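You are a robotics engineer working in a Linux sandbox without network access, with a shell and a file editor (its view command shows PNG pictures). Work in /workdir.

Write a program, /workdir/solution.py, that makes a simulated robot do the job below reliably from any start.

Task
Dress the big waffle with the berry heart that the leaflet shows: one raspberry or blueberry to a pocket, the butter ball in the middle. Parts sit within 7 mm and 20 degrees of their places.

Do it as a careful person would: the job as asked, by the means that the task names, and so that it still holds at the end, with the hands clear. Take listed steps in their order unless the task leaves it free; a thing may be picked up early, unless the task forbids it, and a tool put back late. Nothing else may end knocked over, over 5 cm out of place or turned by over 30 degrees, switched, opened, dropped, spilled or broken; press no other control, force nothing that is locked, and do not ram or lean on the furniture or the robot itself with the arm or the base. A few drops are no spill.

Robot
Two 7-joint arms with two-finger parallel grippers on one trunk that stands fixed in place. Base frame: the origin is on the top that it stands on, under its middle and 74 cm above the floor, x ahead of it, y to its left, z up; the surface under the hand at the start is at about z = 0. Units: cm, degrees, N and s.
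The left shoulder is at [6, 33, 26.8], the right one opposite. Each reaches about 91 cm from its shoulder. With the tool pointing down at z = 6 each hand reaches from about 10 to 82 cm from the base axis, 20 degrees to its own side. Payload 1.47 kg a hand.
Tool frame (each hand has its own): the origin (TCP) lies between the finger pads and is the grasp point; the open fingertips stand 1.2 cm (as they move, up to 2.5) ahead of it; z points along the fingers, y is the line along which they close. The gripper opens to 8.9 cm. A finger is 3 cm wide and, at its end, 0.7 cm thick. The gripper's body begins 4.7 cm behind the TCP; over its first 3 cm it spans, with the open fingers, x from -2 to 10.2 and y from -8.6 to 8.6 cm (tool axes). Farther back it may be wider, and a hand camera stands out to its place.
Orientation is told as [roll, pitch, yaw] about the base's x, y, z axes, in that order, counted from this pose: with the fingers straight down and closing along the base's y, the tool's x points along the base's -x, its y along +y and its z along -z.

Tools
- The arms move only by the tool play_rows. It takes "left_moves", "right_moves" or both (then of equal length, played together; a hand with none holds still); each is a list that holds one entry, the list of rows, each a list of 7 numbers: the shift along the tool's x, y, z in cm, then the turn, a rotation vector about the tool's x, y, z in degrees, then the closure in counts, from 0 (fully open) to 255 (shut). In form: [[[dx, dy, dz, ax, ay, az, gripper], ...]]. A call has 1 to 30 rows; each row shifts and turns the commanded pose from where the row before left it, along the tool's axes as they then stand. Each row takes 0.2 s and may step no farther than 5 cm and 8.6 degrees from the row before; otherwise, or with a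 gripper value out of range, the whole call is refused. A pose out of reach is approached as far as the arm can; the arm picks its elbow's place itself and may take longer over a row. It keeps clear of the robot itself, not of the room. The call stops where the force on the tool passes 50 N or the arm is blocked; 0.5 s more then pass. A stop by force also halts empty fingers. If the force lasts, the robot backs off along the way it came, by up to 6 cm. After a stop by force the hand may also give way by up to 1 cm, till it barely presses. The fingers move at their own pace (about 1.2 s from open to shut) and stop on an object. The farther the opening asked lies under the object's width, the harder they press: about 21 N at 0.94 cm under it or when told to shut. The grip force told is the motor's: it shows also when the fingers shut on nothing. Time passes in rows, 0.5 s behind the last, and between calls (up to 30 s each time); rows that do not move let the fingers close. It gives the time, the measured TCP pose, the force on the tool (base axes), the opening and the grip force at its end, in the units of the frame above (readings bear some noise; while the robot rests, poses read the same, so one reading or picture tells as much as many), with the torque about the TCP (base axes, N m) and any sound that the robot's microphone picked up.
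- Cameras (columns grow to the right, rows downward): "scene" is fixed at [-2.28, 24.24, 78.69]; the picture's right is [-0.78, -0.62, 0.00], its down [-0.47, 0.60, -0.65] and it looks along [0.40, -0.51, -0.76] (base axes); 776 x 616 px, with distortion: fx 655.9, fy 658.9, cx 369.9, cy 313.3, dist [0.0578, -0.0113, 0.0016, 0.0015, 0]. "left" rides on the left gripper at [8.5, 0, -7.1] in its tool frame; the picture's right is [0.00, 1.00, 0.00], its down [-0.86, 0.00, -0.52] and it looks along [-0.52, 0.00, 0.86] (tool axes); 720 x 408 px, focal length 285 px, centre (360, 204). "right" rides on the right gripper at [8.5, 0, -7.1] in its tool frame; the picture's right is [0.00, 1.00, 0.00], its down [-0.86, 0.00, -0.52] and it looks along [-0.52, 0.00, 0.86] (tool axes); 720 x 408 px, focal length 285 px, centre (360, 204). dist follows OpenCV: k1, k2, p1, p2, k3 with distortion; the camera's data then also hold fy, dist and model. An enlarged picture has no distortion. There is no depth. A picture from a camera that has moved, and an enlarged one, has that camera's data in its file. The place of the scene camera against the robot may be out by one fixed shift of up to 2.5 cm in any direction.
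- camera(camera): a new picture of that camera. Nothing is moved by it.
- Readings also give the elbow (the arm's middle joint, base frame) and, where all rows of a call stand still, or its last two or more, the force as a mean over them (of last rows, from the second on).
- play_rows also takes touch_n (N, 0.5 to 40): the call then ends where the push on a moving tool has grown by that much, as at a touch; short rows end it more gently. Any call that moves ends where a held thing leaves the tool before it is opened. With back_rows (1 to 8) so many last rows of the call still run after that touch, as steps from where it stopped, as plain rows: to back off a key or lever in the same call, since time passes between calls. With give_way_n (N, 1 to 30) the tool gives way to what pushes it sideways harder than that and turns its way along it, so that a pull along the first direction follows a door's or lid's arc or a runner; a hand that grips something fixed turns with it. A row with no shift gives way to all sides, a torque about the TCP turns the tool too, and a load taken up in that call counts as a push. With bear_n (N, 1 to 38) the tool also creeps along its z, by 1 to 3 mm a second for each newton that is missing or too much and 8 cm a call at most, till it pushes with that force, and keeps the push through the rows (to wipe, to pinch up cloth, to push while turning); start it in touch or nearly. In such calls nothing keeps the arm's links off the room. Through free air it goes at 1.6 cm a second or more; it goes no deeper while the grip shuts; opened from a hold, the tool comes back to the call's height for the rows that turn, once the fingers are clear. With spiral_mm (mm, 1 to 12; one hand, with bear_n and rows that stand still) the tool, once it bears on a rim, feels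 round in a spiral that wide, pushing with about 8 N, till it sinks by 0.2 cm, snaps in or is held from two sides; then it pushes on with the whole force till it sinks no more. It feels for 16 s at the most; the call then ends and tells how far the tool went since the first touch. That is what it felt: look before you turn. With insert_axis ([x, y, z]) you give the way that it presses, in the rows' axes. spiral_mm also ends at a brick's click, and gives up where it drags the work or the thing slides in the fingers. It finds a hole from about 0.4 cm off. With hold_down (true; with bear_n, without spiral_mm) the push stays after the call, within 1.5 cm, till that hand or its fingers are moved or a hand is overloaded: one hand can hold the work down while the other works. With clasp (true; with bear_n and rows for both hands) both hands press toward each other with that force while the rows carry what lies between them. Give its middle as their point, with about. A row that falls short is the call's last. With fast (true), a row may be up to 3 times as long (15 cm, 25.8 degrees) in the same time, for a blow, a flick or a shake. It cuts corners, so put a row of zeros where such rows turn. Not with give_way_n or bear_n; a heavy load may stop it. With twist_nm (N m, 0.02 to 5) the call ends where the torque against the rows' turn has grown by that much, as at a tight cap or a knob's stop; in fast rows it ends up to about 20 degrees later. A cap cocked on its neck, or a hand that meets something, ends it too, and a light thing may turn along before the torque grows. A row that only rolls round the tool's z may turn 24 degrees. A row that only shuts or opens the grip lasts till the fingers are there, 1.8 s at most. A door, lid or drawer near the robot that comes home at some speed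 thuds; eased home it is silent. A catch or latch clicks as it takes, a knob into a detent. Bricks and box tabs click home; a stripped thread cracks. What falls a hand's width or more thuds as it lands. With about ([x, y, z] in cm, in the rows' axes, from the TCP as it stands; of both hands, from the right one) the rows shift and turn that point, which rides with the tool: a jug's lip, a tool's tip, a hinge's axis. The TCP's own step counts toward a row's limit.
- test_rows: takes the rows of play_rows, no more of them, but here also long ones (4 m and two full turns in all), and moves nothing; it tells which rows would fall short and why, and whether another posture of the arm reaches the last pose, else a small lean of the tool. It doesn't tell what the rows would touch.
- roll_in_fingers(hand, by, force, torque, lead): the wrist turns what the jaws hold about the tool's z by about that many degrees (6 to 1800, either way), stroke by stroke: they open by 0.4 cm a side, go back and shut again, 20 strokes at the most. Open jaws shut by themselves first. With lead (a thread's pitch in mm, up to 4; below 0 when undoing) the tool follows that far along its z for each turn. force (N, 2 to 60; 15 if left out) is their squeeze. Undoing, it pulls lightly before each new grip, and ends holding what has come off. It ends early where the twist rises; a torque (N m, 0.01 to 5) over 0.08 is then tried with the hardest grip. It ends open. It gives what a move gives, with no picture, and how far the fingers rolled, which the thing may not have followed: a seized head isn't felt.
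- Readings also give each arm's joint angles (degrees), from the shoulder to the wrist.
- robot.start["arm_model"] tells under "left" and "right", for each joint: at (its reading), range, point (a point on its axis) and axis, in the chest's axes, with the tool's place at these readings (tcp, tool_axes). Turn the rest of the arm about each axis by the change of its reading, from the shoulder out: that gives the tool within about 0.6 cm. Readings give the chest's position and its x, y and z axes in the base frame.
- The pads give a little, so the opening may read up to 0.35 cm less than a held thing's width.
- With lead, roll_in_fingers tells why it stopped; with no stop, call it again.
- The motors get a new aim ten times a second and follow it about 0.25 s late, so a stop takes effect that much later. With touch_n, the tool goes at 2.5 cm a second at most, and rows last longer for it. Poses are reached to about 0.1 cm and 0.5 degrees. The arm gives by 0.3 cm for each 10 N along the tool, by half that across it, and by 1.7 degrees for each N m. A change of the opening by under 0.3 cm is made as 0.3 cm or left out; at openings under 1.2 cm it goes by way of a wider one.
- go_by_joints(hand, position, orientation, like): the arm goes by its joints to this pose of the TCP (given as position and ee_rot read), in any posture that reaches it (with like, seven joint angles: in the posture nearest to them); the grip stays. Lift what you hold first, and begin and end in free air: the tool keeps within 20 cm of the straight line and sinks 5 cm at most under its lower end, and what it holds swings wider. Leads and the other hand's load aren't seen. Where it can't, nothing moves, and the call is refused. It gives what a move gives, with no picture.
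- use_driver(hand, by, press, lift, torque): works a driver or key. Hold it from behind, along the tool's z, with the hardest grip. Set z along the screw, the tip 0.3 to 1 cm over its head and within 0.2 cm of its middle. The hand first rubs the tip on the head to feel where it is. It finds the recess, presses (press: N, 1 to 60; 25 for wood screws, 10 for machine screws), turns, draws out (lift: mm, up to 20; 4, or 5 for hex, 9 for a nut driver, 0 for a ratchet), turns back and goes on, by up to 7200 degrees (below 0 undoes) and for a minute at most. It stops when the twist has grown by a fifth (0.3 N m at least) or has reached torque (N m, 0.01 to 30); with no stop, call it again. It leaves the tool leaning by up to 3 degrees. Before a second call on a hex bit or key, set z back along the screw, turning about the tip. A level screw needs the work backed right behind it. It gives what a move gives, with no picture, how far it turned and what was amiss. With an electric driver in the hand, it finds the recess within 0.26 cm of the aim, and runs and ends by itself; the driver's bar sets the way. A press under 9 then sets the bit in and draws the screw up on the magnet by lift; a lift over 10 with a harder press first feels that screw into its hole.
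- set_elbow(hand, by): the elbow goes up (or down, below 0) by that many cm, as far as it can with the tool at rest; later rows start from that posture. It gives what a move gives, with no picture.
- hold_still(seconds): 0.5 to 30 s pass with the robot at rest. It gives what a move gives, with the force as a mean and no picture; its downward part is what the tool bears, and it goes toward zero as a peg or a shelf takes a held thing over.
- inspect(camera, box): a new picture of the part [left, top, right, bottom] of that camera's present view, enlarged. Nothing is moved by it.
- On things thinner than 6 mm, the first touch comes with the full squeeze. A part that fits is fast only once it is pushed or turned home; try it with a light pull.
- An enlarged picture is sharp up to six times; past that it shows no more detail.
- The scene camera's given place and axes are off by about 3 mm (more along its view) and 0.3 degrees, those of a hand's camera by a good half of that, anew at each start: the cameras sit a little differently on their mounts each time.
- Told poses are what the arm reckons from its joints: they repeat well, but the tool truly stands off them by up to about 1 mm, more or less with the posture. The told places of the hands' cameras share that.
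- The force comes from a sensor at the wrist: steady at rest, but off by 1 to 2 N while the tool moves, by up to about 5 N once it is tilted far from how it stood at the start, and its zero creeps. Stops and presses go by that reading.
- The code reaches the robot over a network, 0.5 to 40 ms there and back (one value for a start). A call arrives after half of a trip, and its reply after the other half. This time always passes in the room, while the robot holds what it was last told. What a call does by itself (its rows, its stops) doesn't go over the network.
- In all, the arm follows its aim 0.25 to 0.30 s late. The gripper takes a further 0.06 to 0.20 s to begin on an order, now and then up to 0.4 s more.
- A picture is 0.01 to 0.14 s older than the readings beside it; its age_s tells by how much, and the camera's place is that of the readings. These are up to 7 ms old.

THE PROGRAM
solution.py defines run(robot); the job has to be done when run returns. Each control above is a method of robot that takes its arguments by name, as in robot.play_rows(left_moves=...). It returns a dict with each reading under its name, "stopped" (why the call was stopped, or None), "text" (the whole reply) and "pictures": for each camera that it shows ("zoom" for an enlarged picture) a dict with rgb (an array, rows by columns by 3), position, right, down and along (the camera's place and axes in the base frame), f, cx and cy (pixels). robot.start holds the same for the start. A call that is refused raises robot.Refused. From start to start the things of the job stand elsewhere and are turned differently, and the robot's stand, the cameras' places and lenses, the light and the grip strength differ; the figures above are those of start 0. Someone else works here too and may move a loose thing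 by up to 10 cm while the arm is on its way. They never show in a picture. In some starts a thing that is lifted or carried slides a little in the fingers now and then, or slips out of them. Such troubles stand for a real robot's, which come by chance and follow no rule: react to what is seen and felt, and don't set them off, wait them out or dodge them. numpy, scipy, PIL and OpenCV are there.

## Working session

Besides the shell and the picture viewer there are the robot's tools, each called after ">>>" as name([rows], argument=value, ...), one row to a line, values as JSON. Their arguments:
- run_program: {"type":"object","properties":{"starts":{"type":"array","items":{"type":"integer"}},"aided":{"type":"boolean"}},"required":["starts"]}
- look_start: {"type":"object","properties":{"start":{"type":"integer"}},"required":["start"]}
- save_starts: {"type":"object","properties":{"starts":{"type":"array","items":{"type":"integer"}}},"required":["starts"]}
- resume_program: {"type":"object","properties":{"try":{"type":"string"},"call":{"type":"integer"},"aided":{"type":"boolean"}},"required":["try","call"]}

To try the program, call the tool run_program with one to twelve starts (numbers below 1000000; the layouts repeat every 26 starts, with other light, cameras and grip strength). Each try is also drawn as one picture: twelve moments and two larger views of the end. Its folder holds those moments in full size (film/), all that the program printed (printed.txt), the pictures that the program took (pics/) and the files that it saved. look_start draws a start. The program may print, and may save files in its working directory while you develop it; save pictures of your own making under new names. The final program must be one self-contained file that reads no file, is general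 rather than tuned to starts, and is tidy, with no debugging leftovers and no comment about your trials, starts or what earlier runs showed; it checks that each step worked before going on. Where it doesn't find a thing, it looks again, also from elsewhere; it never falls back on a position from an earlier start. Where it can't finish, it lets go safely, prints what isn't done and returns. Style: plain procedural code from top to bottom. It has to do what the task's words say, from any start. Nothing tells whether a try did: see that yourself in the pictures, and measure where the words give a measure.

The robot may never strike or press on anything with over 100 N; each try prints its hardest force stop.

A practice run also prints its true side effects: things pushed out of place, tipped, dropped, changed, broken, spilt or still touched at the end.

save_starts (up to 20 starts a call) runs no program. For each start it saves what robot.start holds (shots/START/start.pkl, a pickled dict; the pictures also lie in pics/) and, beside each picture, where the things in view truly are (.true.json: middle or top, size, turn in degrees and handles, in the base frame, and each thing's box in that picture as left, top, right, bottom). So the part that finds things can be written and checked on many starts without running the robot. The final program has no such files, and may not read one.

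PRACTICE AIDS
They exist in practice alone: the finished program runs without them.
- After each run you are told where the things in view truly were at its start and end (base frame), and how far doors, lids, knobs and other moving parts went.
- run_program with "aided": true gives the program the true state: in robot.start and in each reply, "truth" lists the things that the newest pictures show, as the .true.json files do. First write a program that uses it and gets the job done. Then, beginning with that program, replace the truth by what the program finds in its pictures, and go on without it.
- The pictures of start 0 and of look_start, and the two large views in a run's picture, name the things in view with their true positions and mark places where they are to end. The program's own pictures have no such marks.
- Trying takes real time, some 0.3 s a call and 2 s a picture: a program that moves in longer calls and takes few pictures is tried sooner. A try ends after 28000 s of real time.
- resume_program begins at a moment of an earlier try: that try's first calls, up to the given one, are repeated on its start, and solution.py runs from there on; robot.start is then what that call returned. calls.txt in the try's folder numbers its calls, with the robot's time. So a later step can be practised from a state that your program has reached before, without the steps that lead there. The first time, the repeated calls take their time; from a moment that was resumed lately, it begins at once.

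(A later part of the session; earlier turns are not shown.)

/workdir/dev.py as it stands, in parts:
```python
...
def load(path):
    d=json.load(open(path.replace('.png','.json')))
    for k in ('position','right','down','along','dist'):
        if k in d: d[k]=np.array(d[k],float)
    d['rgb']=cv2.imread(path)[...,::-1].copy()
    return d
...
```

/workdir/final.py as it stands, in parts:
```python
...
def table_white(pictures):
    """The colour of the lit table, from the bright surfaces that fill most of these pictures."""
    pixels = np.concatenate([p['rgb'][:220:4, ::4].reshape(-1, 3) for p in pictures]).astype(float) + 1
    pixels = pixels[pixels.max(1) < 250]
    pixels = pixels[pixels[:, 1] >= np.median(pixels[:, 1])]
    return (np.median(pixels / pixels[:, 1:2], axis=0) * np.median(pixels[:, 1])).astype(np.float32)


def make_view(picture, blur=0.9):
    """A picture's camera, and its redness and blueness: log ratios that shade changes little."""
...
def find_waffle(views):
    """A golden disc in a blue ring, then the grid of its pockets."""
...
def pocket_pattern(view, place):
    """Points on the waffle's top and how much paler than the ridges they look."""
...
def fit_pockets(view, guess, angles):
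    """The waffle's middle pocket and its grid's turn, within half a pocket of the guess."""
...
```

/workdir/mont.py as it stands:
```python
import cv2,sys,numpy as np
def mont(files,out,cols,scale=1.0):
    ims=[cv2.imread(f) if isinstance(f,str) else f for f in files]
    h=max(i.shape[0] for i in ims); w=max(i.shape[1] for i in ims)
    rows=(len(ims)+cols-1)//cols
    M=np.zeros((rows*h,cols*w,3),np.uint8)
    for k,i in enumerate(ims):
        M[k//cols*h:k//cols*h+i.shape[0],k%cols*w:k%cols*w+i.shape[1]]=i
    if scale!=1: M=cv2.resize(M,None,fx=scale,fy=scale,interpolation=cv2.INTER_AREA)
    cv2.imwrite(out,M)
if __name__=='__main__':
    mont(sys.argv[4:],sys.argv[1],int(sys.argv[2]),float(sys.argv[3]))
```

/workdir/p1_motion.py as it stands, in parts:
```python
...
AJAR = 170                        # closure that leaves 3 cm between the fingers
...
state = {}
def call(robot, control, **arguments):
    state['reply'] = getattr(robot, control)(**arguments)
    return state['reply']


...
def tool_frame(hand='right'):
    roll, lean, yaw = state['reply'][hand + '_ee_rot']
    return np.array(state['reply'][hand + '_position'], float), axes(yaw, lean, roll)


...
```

```bash
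cd /workdir && grep -B2 -A2 blocked runs/013_start0/printed.txt | cut -c1-250 | head; python3 mont.py v/m.png 3 0.7 runs/016_start0/pics/000_scene.png runs/016_start0/film/00_0s.png runs/016_start0/film/01_26s.png; grep -n -A3 "def park" runs/01[345]*/solution.py | head -30
```

```text
before ('blueberry', [41.1, -25.2, 0.8], 11.0, 0, [0.0, 1.5])
grip 71.1 [40.32, -25.14, 3.04] [-0.1, 0.2, 0.0] F [-0.3, -0.3, -0.2] open 1.58 gf 3.7 J [-29.6, 35.7, 56.4, 124.7, 135.1, -43.4, 57.1]
STOP stopped in row 4 (right hand): the arm was blocked; the commanded pose is now the measured one
set 75.1 [41.64, -25.12, 3.71] [-0.3, 34.9, -0.2] F [-0.7, 0.1, -0.2] open 1.58 gf 4.1 J [-19.4, 68.3, 52.3, 82.2, 145.6, -85.4, 38.8]
after 35 0.1 ('blueberry', [41.2, -24.9, 0.8], -8.0, 55, [-0.5, 2.1])
before ('blueberry', [41.2, -24.9, 0.8], -8.0, 55, [-0.5, 2.1])
grip 84.2 [40.4, -24.81, 2.96] [-0.1, 0.1, 0.0] F [-0.3, -0.1, 0.1] open 1.65 gf 4.8 J [-27.5, 34.8, 54.1, 124.2, 136.8, -42.6, 55.9]
STOP stopped in row 7 (right hand): the arm was blocked (hand on something outside); the commanded pose is now the measured one
STOP stopped in row 3 (right hand): the arm was blocked; the commanded pose is now the measured one
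set 89.0 [41.84, -24.33, 8.79] [1.1, 42.8, 1.6] F [-0.6, -0.1, -0.2] open 1.65 gf 4.7 J [-8.6, 63.2, 35.5, 72.2, 163.3, -93.9, 25.9]
runs/014_start37/solution.py:107:def park_left_arm(robot):
runs/014_start37/solution.py-108-    tcp, frame = tool_frame('left')
runs/014_start37/solution.py-109-    way = frame.T @ (np.array([30.0, 45.0, 32.0]) - tcp)
runs/014_start37/solution.py-110-    count = int(np.linalg.norm(way) / 4.5) + 1
--
runs/014_start43/solution.py:107:def park_left_arm(robot):
runs/014_start43/solution.py-108-    tcp, frame = tool_frame('left')
runs/014_start43/solution.py-109-    way = frame.T @ (np.array([30.0, 45.0, 32.0]) - tcp)
runs/014_start43/solution.py-110-    count = int(np.linalg.norm(way) / 4.5) + 1
--
runs/015_start27/solution.py:107:def park_left_arm(robot):
runs/015_start27/solution.py-108-    tcp, frame = tool_frame('left')
runs/015_start27/solution.py-109-    way = frame.T @ (np.array([30.0, 45.0, 32.0]) - tcp)
runs/015_start27/solution.py-110-    count = int(np.linalg.norm(way) / 4.5) + 1
--
runs/015_start32/solution.py:107:def park_left_arm(robot):
runs/015_start32/solution.py-108-    tcp, frame = tool_frame('left')
runs/015_start32/solution.py-109-    way = frame.T @ (np.array([30.0, 45.0, 32.0]) - tcp)
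runs/015_start32/solution.py-110-    count = int(np.linalg.norm(way) / 4.5) + 1
--
runs/015_start34/solution.py:107:def park_left_arm(robot):
runs/015_start34/solution.py-108-    tcp, frame = tool_frame('left')
runs/015_start34/solution.py-109-    way = frame.T @ (np.array([30.0, 45.0, 32.0]) - tcp)
runs/015_start34/solution.py-110-    count = int(np.linalg.norm(way) / 4.5) + 1
--
runs/015_start36/solution.py:107:def park_left_arm(robot):
runs/015_start36/solution.py-108-    tcp, frame = tool_frame('left')
runs/015_start36/solution.py-109-    way = frame.T @ (np.array([30.0, 45.0, 32.0]) - tcp)
runs/015_start36/solution.py-110-    count = int(np.linalg.norm(way) / 4.5) + 1
--
```

View /workdir/v/m.png

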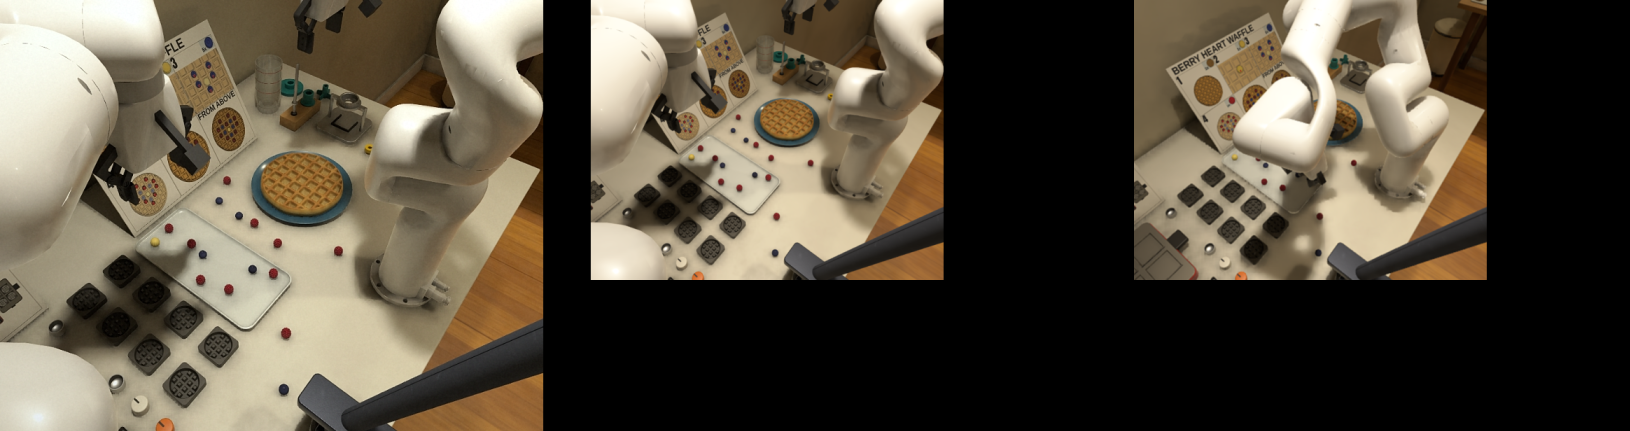

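```bash
cd /workdir && for d in runs/015_start*; do head -1 $d/calls.txt; done; python3 - <<'E'
import pickle,glob
for f in sorted(glob.glob('shots/*/start.pkl'),key=lambda f:int(f.split('/')[1]))[:26]:
    s=pickle.load(open(f,'rb')); print(f.split('/')[1],s['left_position'],s['left_elbow'],s['left_joint angles'],s['pictures']['scene']['position'])
E
cat p1_motion.py > solution.py; cat >> solution.py <<'E'

def run(robot):
    state.update(reply=robot.start, closure=AJAR)
    tcp, frame = tool_frame('left')
    way = frame.T @ (np.array([30.0, 45.0, 32.0]) - tcp)
    for k in range(6):
        r = call(robot, 'play_rows', left_moves=[[[*(way / 12).tolist(), 0, 0, 0, 0]] * 2])
        if k>1: print(r['left_position'], r['left_elbow'], r['left_joint angles'], r['stopped'])
    robot.camera(camera='left')
E
```

```text
1 3.8 s play_rows
1 3.8 s play_rows
1 3.8 s play_rows
1 3.5 s play_rows
1 3.8 s play_rows
1 3.0 s play_rows
1 3.8 s play_rows
1 3.2 s play_rows
0 [38.94, -4.23, 30.33] [10.71, 27.8, 55.7] [44.2, 3.5, 4.5, 100.4, -0.3, 76.1, -131.2] [-2.28 24.24 78.69]
1 [46.21, -2.91, 35.44] [15.0, 25.51, 54.21] [37.7, 13.0, 4.9, 80.1, -1.1, 86.9, -137.5] [-32.62  35.71 100.16]
2 [46.23, 1.88, 28.38] [12.9, 28.5, 55.41] [24.2, 6.0, 14.3, 100.8, -1.6, 73.3, -141.2] [-1.04 20.29 77.62]
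3 [39.05, -3.36, 29.38] [10.4, 28.29, 55.9] [42.8, 2.3, 5.0, 103.4, -0.1, 74.2, -132.1] [ 14.97 -23.03 101.31]
4 [46.3, -0.26, 32.62] [13.89, 27.52, 55.0] [28.0, 8.9, 12.8, 90.3, -2.0, 81.1, -139.1] [-8.31 26.15 65.96]
5 [39.05, -3.22, 31.33] [10.32, 28.4, 55.88] [43.2, 2.2, 4.6, 100.4, -0.2, 77.6, -132.2] [-8.28 32.36 55.12]
6 [46.22, -2.82, 35.41] [15.41, 25.9, 54.19] [31.9, 13.2, 11.8, 80.1, -2.7, 87.1, -136.5] [-24.85  20.9   79.37]
7 [46.24, -2.31, 34.17] [15.19, 26.7, 54.4] [26.3, 12.2, 17.5, 83.8, -3.6, 84.6, -136.3] [-27.93  30.16  73.65]
8 [46.28, -0.53, 34.53] [14.21, 27.29, 54.8] [28.1, 9.6, 13.2, 86.2, -2.2, 84.4, -138.7] [-5.93  8.06 81.88]
9 [38.74, -5.58, 29.28] [11.31, 27.09, 55.5] [44.5, 5.3, 5.4, 100.0, -0.5, 74.8, -130.0] [-15.56  37.1   65.5 ]
10 [53.6, -0.1, 28.0] [20.3, 26.5, 52.08] [16.9, 22.1, 23.0, 81.3, -8.7, 78.4, -139.8] [-35.03  39.36  43.46]
11 [39.04, -3.41, 29.44] [10.38, 28.31, 55.91] [43.8, 2.4, 4.1, 103.2, -0.2, 74.4, -132.0] [-11.1    0.77  98.48]
12 [38.84, -5.29, 28.18] [11.3, 27.21, 55.48] [44.8, 5.1, 4.8, 101.9, -0.5, 73.0, -130.2] [-16.05  14.95  83.54]
13 [46.17, -3.01, 27.06] [14.91, 25.9, 54.28] [35.4, 12.3, 7.3, 94.7, -1.6, 73.1, -137.0] [-36.43  37.28  45.04]
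14 [46.35, 0.44, 30.36] [13.5, 27.82, 55.11] [27.9, 7.7, 11.9, 95.4, -1.7, 76.9, -139.8] [ 9.05 21.22 81.37]
15 [46.34, -0.59, 34.02] [14.19, 27.3, 54.79] [28.1, 9.6, 13.2, 87.0, -2.2, 83.5, -138.6] [-3.65 23.87 82.14]
16 [36.49, 14.16, 34.98] [3.81, 41.21, 55.3] [61.3, -25.5, -22.9, 119.3, -9.7, 84.5, -138.6] [11.82 67.45 61.74]
17 [43.9, 14.73, 29.66] [6.09, 34.52, 56.49] [40.1, -11.6, -13.1, 117.6, -2.7, 73.7, -151.8] [ 13.01 -62.71  69.39]
18 [37.54, 11.2, 30.44] [4.93, 38.69, 56.0] [59.9, -20.2, -21.4, 123.1, -7.5, 75.9, -138.5] [16.61 -1.93 95.13]
19 [46.2, -2.4, 34.87] [14.68, 25.8, 54.41] [37.7, 12.1, 4.3, 82.1, -0.9, 85.9, -138.1] [-6.26 29.61 62.07]
20 [51.67, 0.4, 26.49] [18.51, 27.21, 53.2] [16.7, 17.9, 22.5, 89.4, -7.1, 74.1, -139.8] [-13.75  12.91  76.76]
21 [38.72, -5.88, 33.59] [11.49, 26.91, 55.41] [44.9, 5.9, 5.4, 92.2, -0.6, 81.9, -129.6] [-5.17 30.98 76.43]
22 [46.25, -1.65, 31.62] [14.7, 27.13, 54.6] [25.5, 10.8, 17.2, 89.7, -3.2, 80.0, -137.0] [-9.7  16.22 75.49]
23 [46.32, -2.16, 27.33] [15.1, 26.91, 54.51] [25.2, 11.7, 17.8, 95.6, -3.7, 73.2, -136.1] [-33.75  23.29  69.71]
24 [54.36, -0.62, 25.39] [21.19, 26.2, 51.5] [17.1, 24.3, 23.0, 82.5, -9.6, 75.0, -139.3] [-16.39  27.68  73.23]
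25 [38.45, 7.05, 29.43] [5.29, 33.71, 56.58] [39.9, -12.1, -1.2, 118.8, -0.1, 73.5, -141.2] [-15.44  30.27  82.18]
```

>>> run_program(starts=[0])

```text
start 0: the program ran to its end; ended at 9 s after 7 calls; force stops 0; side effects: none; picture: runs/017_start0/film.png
truly, at the start (base frame, cm): raspberry middle [30.7, -9.3, 1.4], turned -169.0 degrees; raspberry middle [36.4, -7.5, 1.4], turned 130.0 degrees; raspberry middle [43.9, -12.8, 1.4], turned -148.0 degrees; blueberry middle [47.8, -25.8, 0.8], turned 51.0 degrees; raspberry middle [19.2, -30.5, 1.0], turned 38.0 degrees; blueberry middle [11.4, -0.7, 0.8], turned 92.0 degrees; raspberry middle [37.4, -25.5, 1.0], turned 162.0 degrees; raspberry middle [50.5, -31.7, 1.0], turned 103.0 degrees; blueberry middle [30.1, -15.8, 1.2], turned 19.0 degrees; butter ball middle [50.1, -8.4, 1.3], turned 136.0 degrees; blueberry middle [41.4, -25.2, 0.8], turned 12.0 degrees; raspberry middle [26.2, -17.5, 1.4], turned 85.0 degrees; raspberry middle [16.9, -9.0, 1.0], turned 85.0 degrees; blueberry middle [40.3, -12.3, 1.2], turned -44.0 degrees; raspberry middle [30.2, -24.3, 1.0], turned 12.0 degrees; raspberry middle [50.5, -12.8, 1.4], turned -162.0 degrees
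truly, at the end (base frame, cm): raspberry middle [30.7, -9.3, 1.4], turned -169.0 degrees; raspberry middle [36.4, -7.5, 1.4], turned 130.0 degrees; raspberry middle [43.9, -12.8, 1.4], turned -148.0 degrees; blueberry middle [47.8, -25.8, 0.8], turned 51.0 degrees; raspberry middle [19.2, -30.5, 1.0], turned 38.0 degrees; blueberry middle [11.4, -0.7, 0.8], turned 92.0 degrees; raspberry middle [37.4, -25.5, 1.0], turned 162.0 degrees; raspberry middle [50.5, -31.7, 1.0], turned 103.0 degrees; blueberry middle [30.1, -15.8, 1.2], turned 19.0 degrees; butter ball middle [50.1, -8.4, 1.3], turned 136.0 degrees; blueberry middle [41.4, -25.2, 0.8], turned 12.0 degrees; raspberry middle [26.2, -17.5, 1.4], turned 85.0 degrees; raspberry middle [16.9, -9.0, 1.0], turned 85.0 degrees; blueberry middle [40.3, -12.3, 1.2], turned -44.0 degrees; raspberry middle [30.2, -24.3, 1.0], turned 12.0 degrees; raspberry middle [50.5, -12.8, 1.4], turned -162.0 degrees
[34.44, 20.38, 31.21] [-3.31, 40.3, 54.09] [34.6, -33.4, -8.0, 133.0, -4.4, 80.1, -151.4] None
[33.08, 28.48, 31.53] [-7.1, 42.31, 51.91] [30.7, -42.3, -14.6, 137.0, -9.8, 84.5, -159.2] None
[31.56, 36.67, 31.71] [-9.5, 45.4, 49.01] [32.2, -50.8, -25.5, 137.8, -19.2, 90.0, -164.6] None
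[30.2, 43.68, 31.87] [-10.22, 49.41, 45.6] [37.8, -58.9, -35.4, 135.2, -30.0, 97.5, -166.6] stopped in row 2 (left hand): the arm was blocked (forearm on something outside); the commanded pose is now the measured one
```

```bash
cd /workdir && python3 mont.py v/m.png 3 0.65 shots/17/pics/000_scene.png shots/3/pics/000_scene.png shots/18/pics/000_scene.png shots/1/pics/000_scene.png shots/16/pics/000_left.png shots/10/pics/000_left.png
```

```text
(no output)
```

View /workdir/v/m.png

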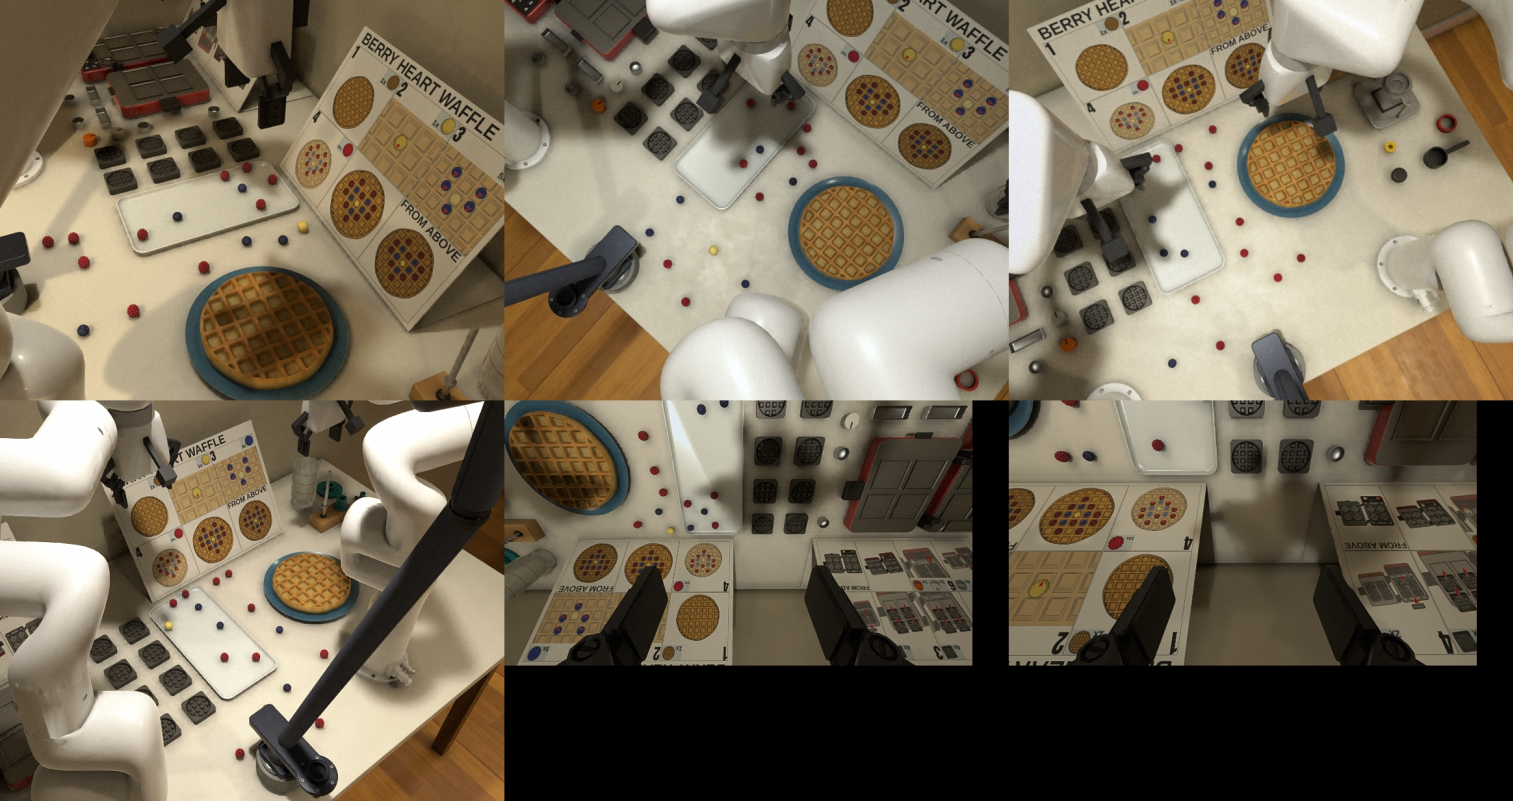

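```bash
cd /workdir && python3 - <<'E'
import pickle
L=pickle.load(open('runs/016_start0/log.pkl','rb'))
print(len(L)); print(L[10][1][0]); 
import glob
fs=sorted(glob.glob('runs/016_start0/pics/*_right.png'))[1:]
for f,l in zip(fs,L):
    if 220<l[2]['clock']<232 or 295<l[2]['clock']<300 or 375<l[2]['clock']<388: print(f,l[2])
E
cat runs/013_start0/printed.txt | grep -E "after|before" | cut -c1-150; ls runs/013_start0/pics | grep zoom | grep png | tr '\n' ' '
```

```text
84
{'name': 'raspberry', 'centre': [30.7, -9.3, 1.4], 'size': [1.9, 1.8, 2.0], 'yaw': -169.0, 'tilt': 0, 'foot_top_z': [0.4, 2.4]}
runs/016_start0/pics/195_right.png {'right_position': [41.36, -38.11, 9.98], 'right_ee_rot': [-0.1, 0.0, -179.9], 'right_opening': 1.68, 'clock': 229.2}
runs/016_start0/pics/250_right.png {'right_position': [38.51, -35.4, 9.94], 'right_ee_rot': [0.2, 0.0, -89.7], 'right_opening': 1.75, 'clock': 298.8}
runs/016_start0/pics/320_right.png {'right_position': [19.15, -30.17, 9.93], 'right_ee_rot': [0.2, 0.0, -108.8], 'right_opening': 2.97, 'clock': 377.4}
before ('raspberry', [30.2, -24.3, 1.0], 12.0, 0, [0.0, 2.0])
after 20 0.1 ('raspberry', [29.8, -24.3, 1.0], 12.0, 0, [0.0, 2.0])
before ('raspberry', [29.8, -24.3, 1.0], 12.0, 0, [0.0, 2.0])
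after 35 0.1 ('raspberry', [30.8, -23.7, 0.9], -114.0, 109, [-0.6, 2.3])
before ('raspberry', [30.8, -23.7, 0.9], -114.0, 109, [-0.6, 2.3])
after 50 0.1 ('raspberry', [30.7, -23.9, 1.0], -149.0, 145, [-0.5, 2.5])
before ('blueberry', [41.4, -25.2, 0.8], 12.0, 0, [0.0, 1.5])
after 20 0.1 ('blueberry', [41.1, -25.2, 0.8], 11.0, 0, [0.0, 1.5])
before ('blueberry', [41.1, -25.2, 0.8], 11.0, 0, [0.0, 1.5])
after 35 0.1 ('blueberry', [41.2, -24.9, 0.8], -8.0, 55, [-0.5, 2.1])
before ('blueberry', [41.2, -24.9, 0.8], -8.0, 55, [-0.5, 2.1])
after 50 0.1 ('blueberry', [40.5, -23.3, 0.8], -64.0, 90, [0.0, 1.6])
before ('butter ball', [50.1, -8.4, 1.3], 136.0, 0, [0.4, 2.2])
after 20 0.1 ('butter ball', [23.6, -24.1, 0.9], 137.0, 0, [0.0, 1.8])
before ('butter ball', [23.6, -24.1, 0.9], 137.0, 0, [0.0, 1.8])
after 35 0.1 ('butter ball', [24.9, -23.8, 0.9], 100.0, 90, [-0.4, 2.2])
before ('butter ball', [24.9, -23.8, 0.9], 100.0, 90, [-0.4, 2.2])
after 50 0.1 ('butter ball', [24.0, -24.1, 0.9], 68.0, 131, [-0.7, 2.4])
before ('raspberry', [16.9, -9.0, 1.0], 85.0, 0, [0.0, 2.0])
after 0 3 ('raspberry', [17.1, -9.2, 1.0], 79.0, 0, [0.0, 2.0])
before ('raspberry', [17.1, -9.2, 1.0], 79.0, 0, [0.0, 2.0])
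after 0 7 ('raspberry', [15.5, -7.6, 0.9], -29.0, 87, [-0.1, 1.9])
before ('blueberry', [30.1, -15.8, 1.2], 19.0, 0, [0.4, 1.9])
after 0 3 ('blueberry', [32.9, -17.6, 1.2], 118.0, 127, [0.1, 2.3])
before ('blueberry', [32.9, -17.6, 1.2], 118.0, 127, [0.1, 2.3])
after 0 7 ('blueberry', [33.3, -18.0, 1.2], 114.0, 127, [-0.2, 2.6])
010_zoom.png 025_zoom.png 041_zoom.png 056_zoom.png 059_zoom.png 074_zoom.png 090_zoom.png 105_zoom.png 108_zoom.png 125_zoom.png 141_zoom.png 157_zoom.png 160_zoom.png 174_zoom.png 188_zoom.png 192_zoom.png 206_zoom.png 220_zoom.png 
```

```bash
cd /workdir && python3 mont.py v/m.png 2 1 runs/016_start0/pics/195_right.png runs/016_start0/pics/250_right.png runs/016_start0/pics/320_right.png $(ls runs/016_start0/pics/*_right.png | tail -2 | head -1); python3 mont.py v/m2.png 6 0.4 runs/013_start0/pics/*zoom.png; sed -n 315,330p runs/016_start0/calls.txt
```

```text
315 412.7 s test_rows
316 412.7 s test_rows
317 412.8 s test_rows
318 412.8 s test_rows
319 412.8 s test_rows
320 412.8 s test_rows
321 412.8 s test_rows
322 412.8 s test_rows
323 412.8 s test_rows
324 412.9 s test_rows
325 412.9 s test_rows
326 412.9 s test_rows
327 412.9 s test_rows
328 412.9 s test_rows
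329 412.9 s test_rows
330 413.0 s test_rows
```

View /workdir/v/m.png

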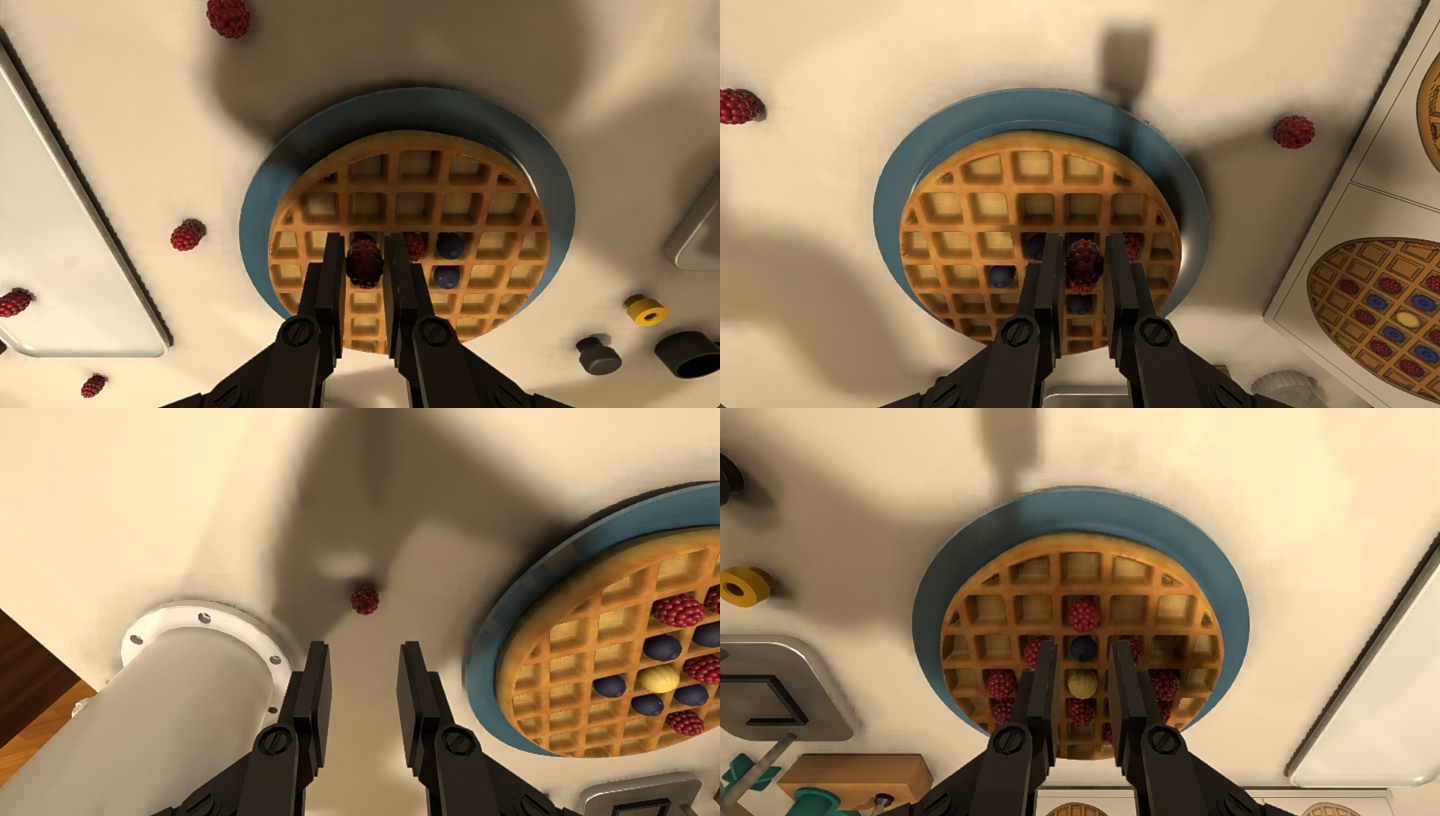

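View /workdir/v/m2.png

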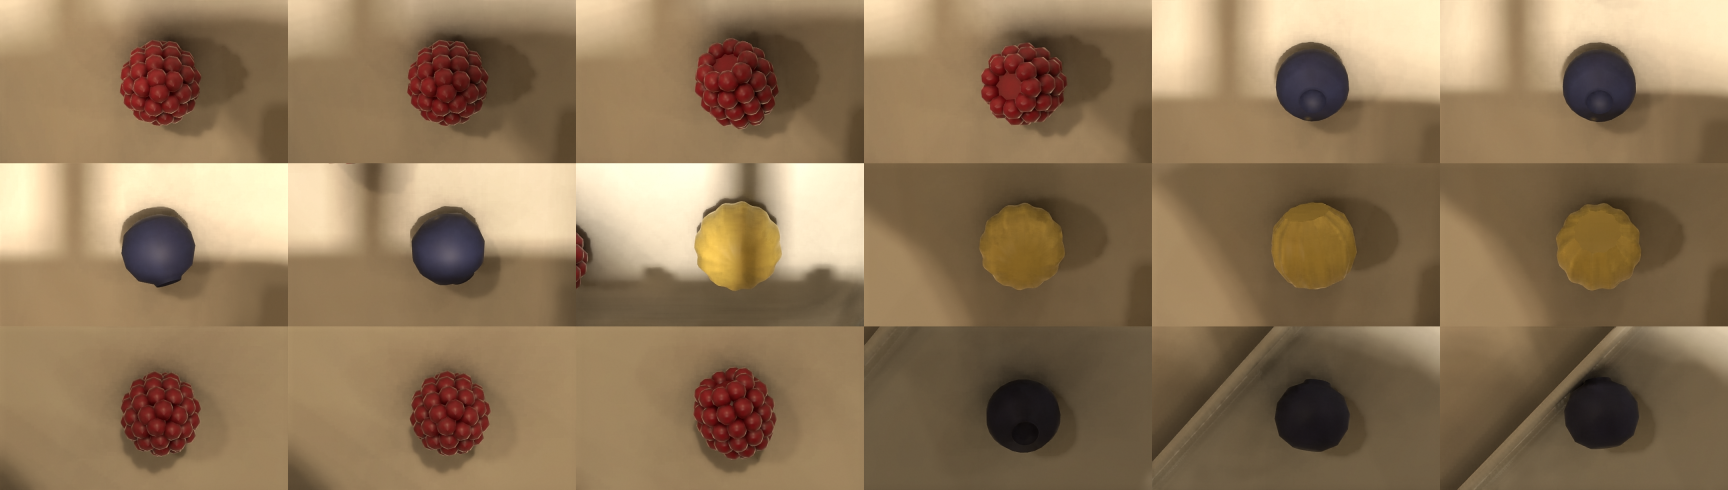

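```bash
cd /workdir && cat > t12.py <<'E'
import pickle,glob,time,sys
from dev import *
import final as F
np.set_printoptions(suppress=True,precision=2)
d=sys.argv[1]
L=pickle.load(open(d+'/log.pkl','rb'))
fs=sorted(glob.glob(d+'/pics/*_right.png'))[1:]
pics=[load(f) for f in fs]
F.state.update(white=F.table_white(pics[:9]),mount=np.array([-0.18,-0.09,-0.05,-0.07,-0.04,-0.14]))
for f,l,p in zip(fs,L,pics):
    P=l[2]['right_position']
    if np.hypot(P[0]-35.8,P[1]+41)<8 and P[2]<11 and l[2]['right_opening']<1.95:
        v=F.make_view(p); t=time.time(); F.state['fit']=0
        w=F.find_waffle([v]); t=time.time()-t
        g,pale=F.pocket_pattern(v,np.array([35.8,-41,0]))
        w2=F.fit_pockets(v,np.array([35.8,-41,0]),range(-4,5,2))
        print(f[-13:],P,l[2]['right_ee_rot'][2],w,'%.2f s'%t,np.isfinite(pale).sum(),w2,'%.2f'%F.state['fit'])
E
python3 t12.py runs/016_start0; sed -n 290,304p runs/016_start0/calls.txt
```

```text
048_right.png [35.58, -40.82, 9.95] -0.5 [ 35.85 -40.86   0.32] 0.18 s 10495 [ 35.85 -40.85   0.35] 0.87
070_right.png [35.8, -38.14, 10.08] 90.2 [ 35.81 -40.77   0.32] 0.18 s 11968 [ 35.82 -40.77   0.32] 0.87
092_right.png [35.81, -43.45, 10.0] 90.1 [ 35.8  -40.76   0.57] 0.14 s 8604 [ 35.8  -40.76   0.55] 0.85
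113_right.png [38.41, -37.98, 9.97] 0.2 [ 35.86 -40.85   0.41] 0.16 s 11745 [ 35.86 -40.85   0.4 ] 0.82
133_right.png [38.55, -43.45, 10.03] 0.1 [ 35.82 -40.84   0.22] 0.15 s 11438 [ 35.82 -40.84   0.21] 0.85
154_right.png [33.16, -40.92, 9.85] 0.3 [ 35.88 -40.82   0.4 ] 0.14 s 8127 [ 35.88 -40.81   0.45] 0.87
174_right.png [39.38, -40.76, 10.14] 0.3 [ 35.81 -40.85   0.16] 0.14 s 10725 [ 35.81 -40.85   0.18] 0.83
195_right.png [41.36, -38.11, 9.98] -179.9 None 0.03 s 5732 [ 35.7  -40.85   0.37] 0.83
230_right.png [41.16, -43.64, 9.99] -0.6 [ 35.82 -40.86   0.21] 0.15 s 9788 [ 35.82 -40.85   0.2 ] 0.82
250_right.png [38.51, -35.4, 9.94] -89.7 None 0.03 s 5480 [ 35.8  -40.89   0.17] 0.84
283_right.png [38.4, -46.28, 10.0] 89.6 [ 35.74 -40.77   0.37] 0.12 s 6150 [ 35.74 -40.77   0.32] 0.86
302_right.png [35.74, -35.42, 9.87] -0.1 [ 35.87 -40.81   0.44] 0.15 s 9286 [ 35.88 -40.8    0.49] 0.76
391_right.png [35.01, -46.28, 9.94] 0.0 [ 35.87 -40.79   0.15] 0.13 s 8266 [ 35.87 -40.78   0.2 ] 0.82
410_right.png [32.95, -38.07, 9.85] -0.1 [ 35.9  -40.8    0.19] 0.13 s 6999 [ 35.9  -40.79   0.26] 0.79
429_right.png [33.19, -43.5, 9.99] -0.1 [ 35.83 -40.79   0.23] 0.11 s 6737 [ 35.83 -40.77   0.37] 0.84
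448_right.png [30.36, -40.64, 9.95] 0.0 [ 35.9  -40.78   0.33] 0.10 s 5118 [ 35.91 -40.77   0.37] 0.76
290 393.0 s play_rows
291 393.1 s camera
292 395.1 s play_rows
293 395.2 s camera
294 398.3 s play_rows
295 398.3 s camera
296 402.3 s play_rows
297 402.3 s camera
298 404.0 s play_rows
299 404.1 s camera
300 405.8 s play_rows
301 405.8 s camera
302 408.2 s play_rows
303 408.2 s camera
304 410.7 s play_rows
```

```bash
cd /workdir && awk '$2>372 && $2<388' runs/016_start0/calls.txt | grep -v test_rows; awk '$2>412 && $2<432' runs/016_start0/calls.txt | grep -v test_rows; grep -A8 "t=411" runs/016_start0/printed.txt | cut -c1-200
```

```text
270 373.0 s play_rows
271 373.0 s camera
281 377.4 s play_rows
282 377.4 s camera
283 380.2 s play_rows
284 383.1 s play_rows
285 383.9 s play_rows
286 385.6 s play_rows
287 386.3 s play_rows
341 420.1 s play_rows
342 423.1 s play_rows
343 423.1 s camera
344 425.8 s play_rows
345 428.8 s play_rows
346 429.9 s play_rows
347 431.9 s play_rows
t=411 WORLD 9 pics 16 parts 12 seated; waffle [ 35.81 -40.87  -0.07] tray [ 38.  -11.8  -0.5] leaflet [ 55. -28.   0.] mount [-0.18 -0.09 -0.05 -0.07 -0.04 -0.14] clutter 1071
   pinpoint raspberry [ 19.12 -30.32   1.  ] -> [ 19.17 -30.3    1.  ] TRUE [19.2, -30.5, 1.0] d=[ 0.03 -0.2   0.  ] tilt=0
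   creep True [ 19.43 -29.54   0.78] yaw -108 lean 0 err [-0.06 -0.03  0.  ] F [-0.4, 0.0, 0.0]
t=432 PICK raspberry [ 19.17 -30.3    1.  ] -> [-0.75  0.   -0.22] gf 2.0 open 1.68 tests 92
   held [-0.75  0.   -0.22] -> [-0.91  0.12 -0.22] TRUE [-0.89 -0.02 -0.24] tilt 0 gf 2.3 open 1.68
   creep True [ 34.98 -46.19   3.38] yaw -0 lean 0 err [-0.03  0.02 -0.02] F [-0.3, 0.0, 0.0]
   pinpoint raspberry [ 35.89 -46.19   3.4 ] -> [ 35.64 -46.11   3.4 ] TRUE [35.8, -46.2, 3.4] d=[ 0.16 -0.09  0.  ] tilt=0
t=444 PUT raspberry (0, -2) True waffle [ 35.88 -40.79   0.18]
   pinpoint raspberry [ 43.88 -12.68   1.4 ] -> [ 43.83 -12.65   1.4 ] TRUE [43.9, -12.8, 1.4] d=[ 0.07 -0.15  0.  ] tilt=0
```

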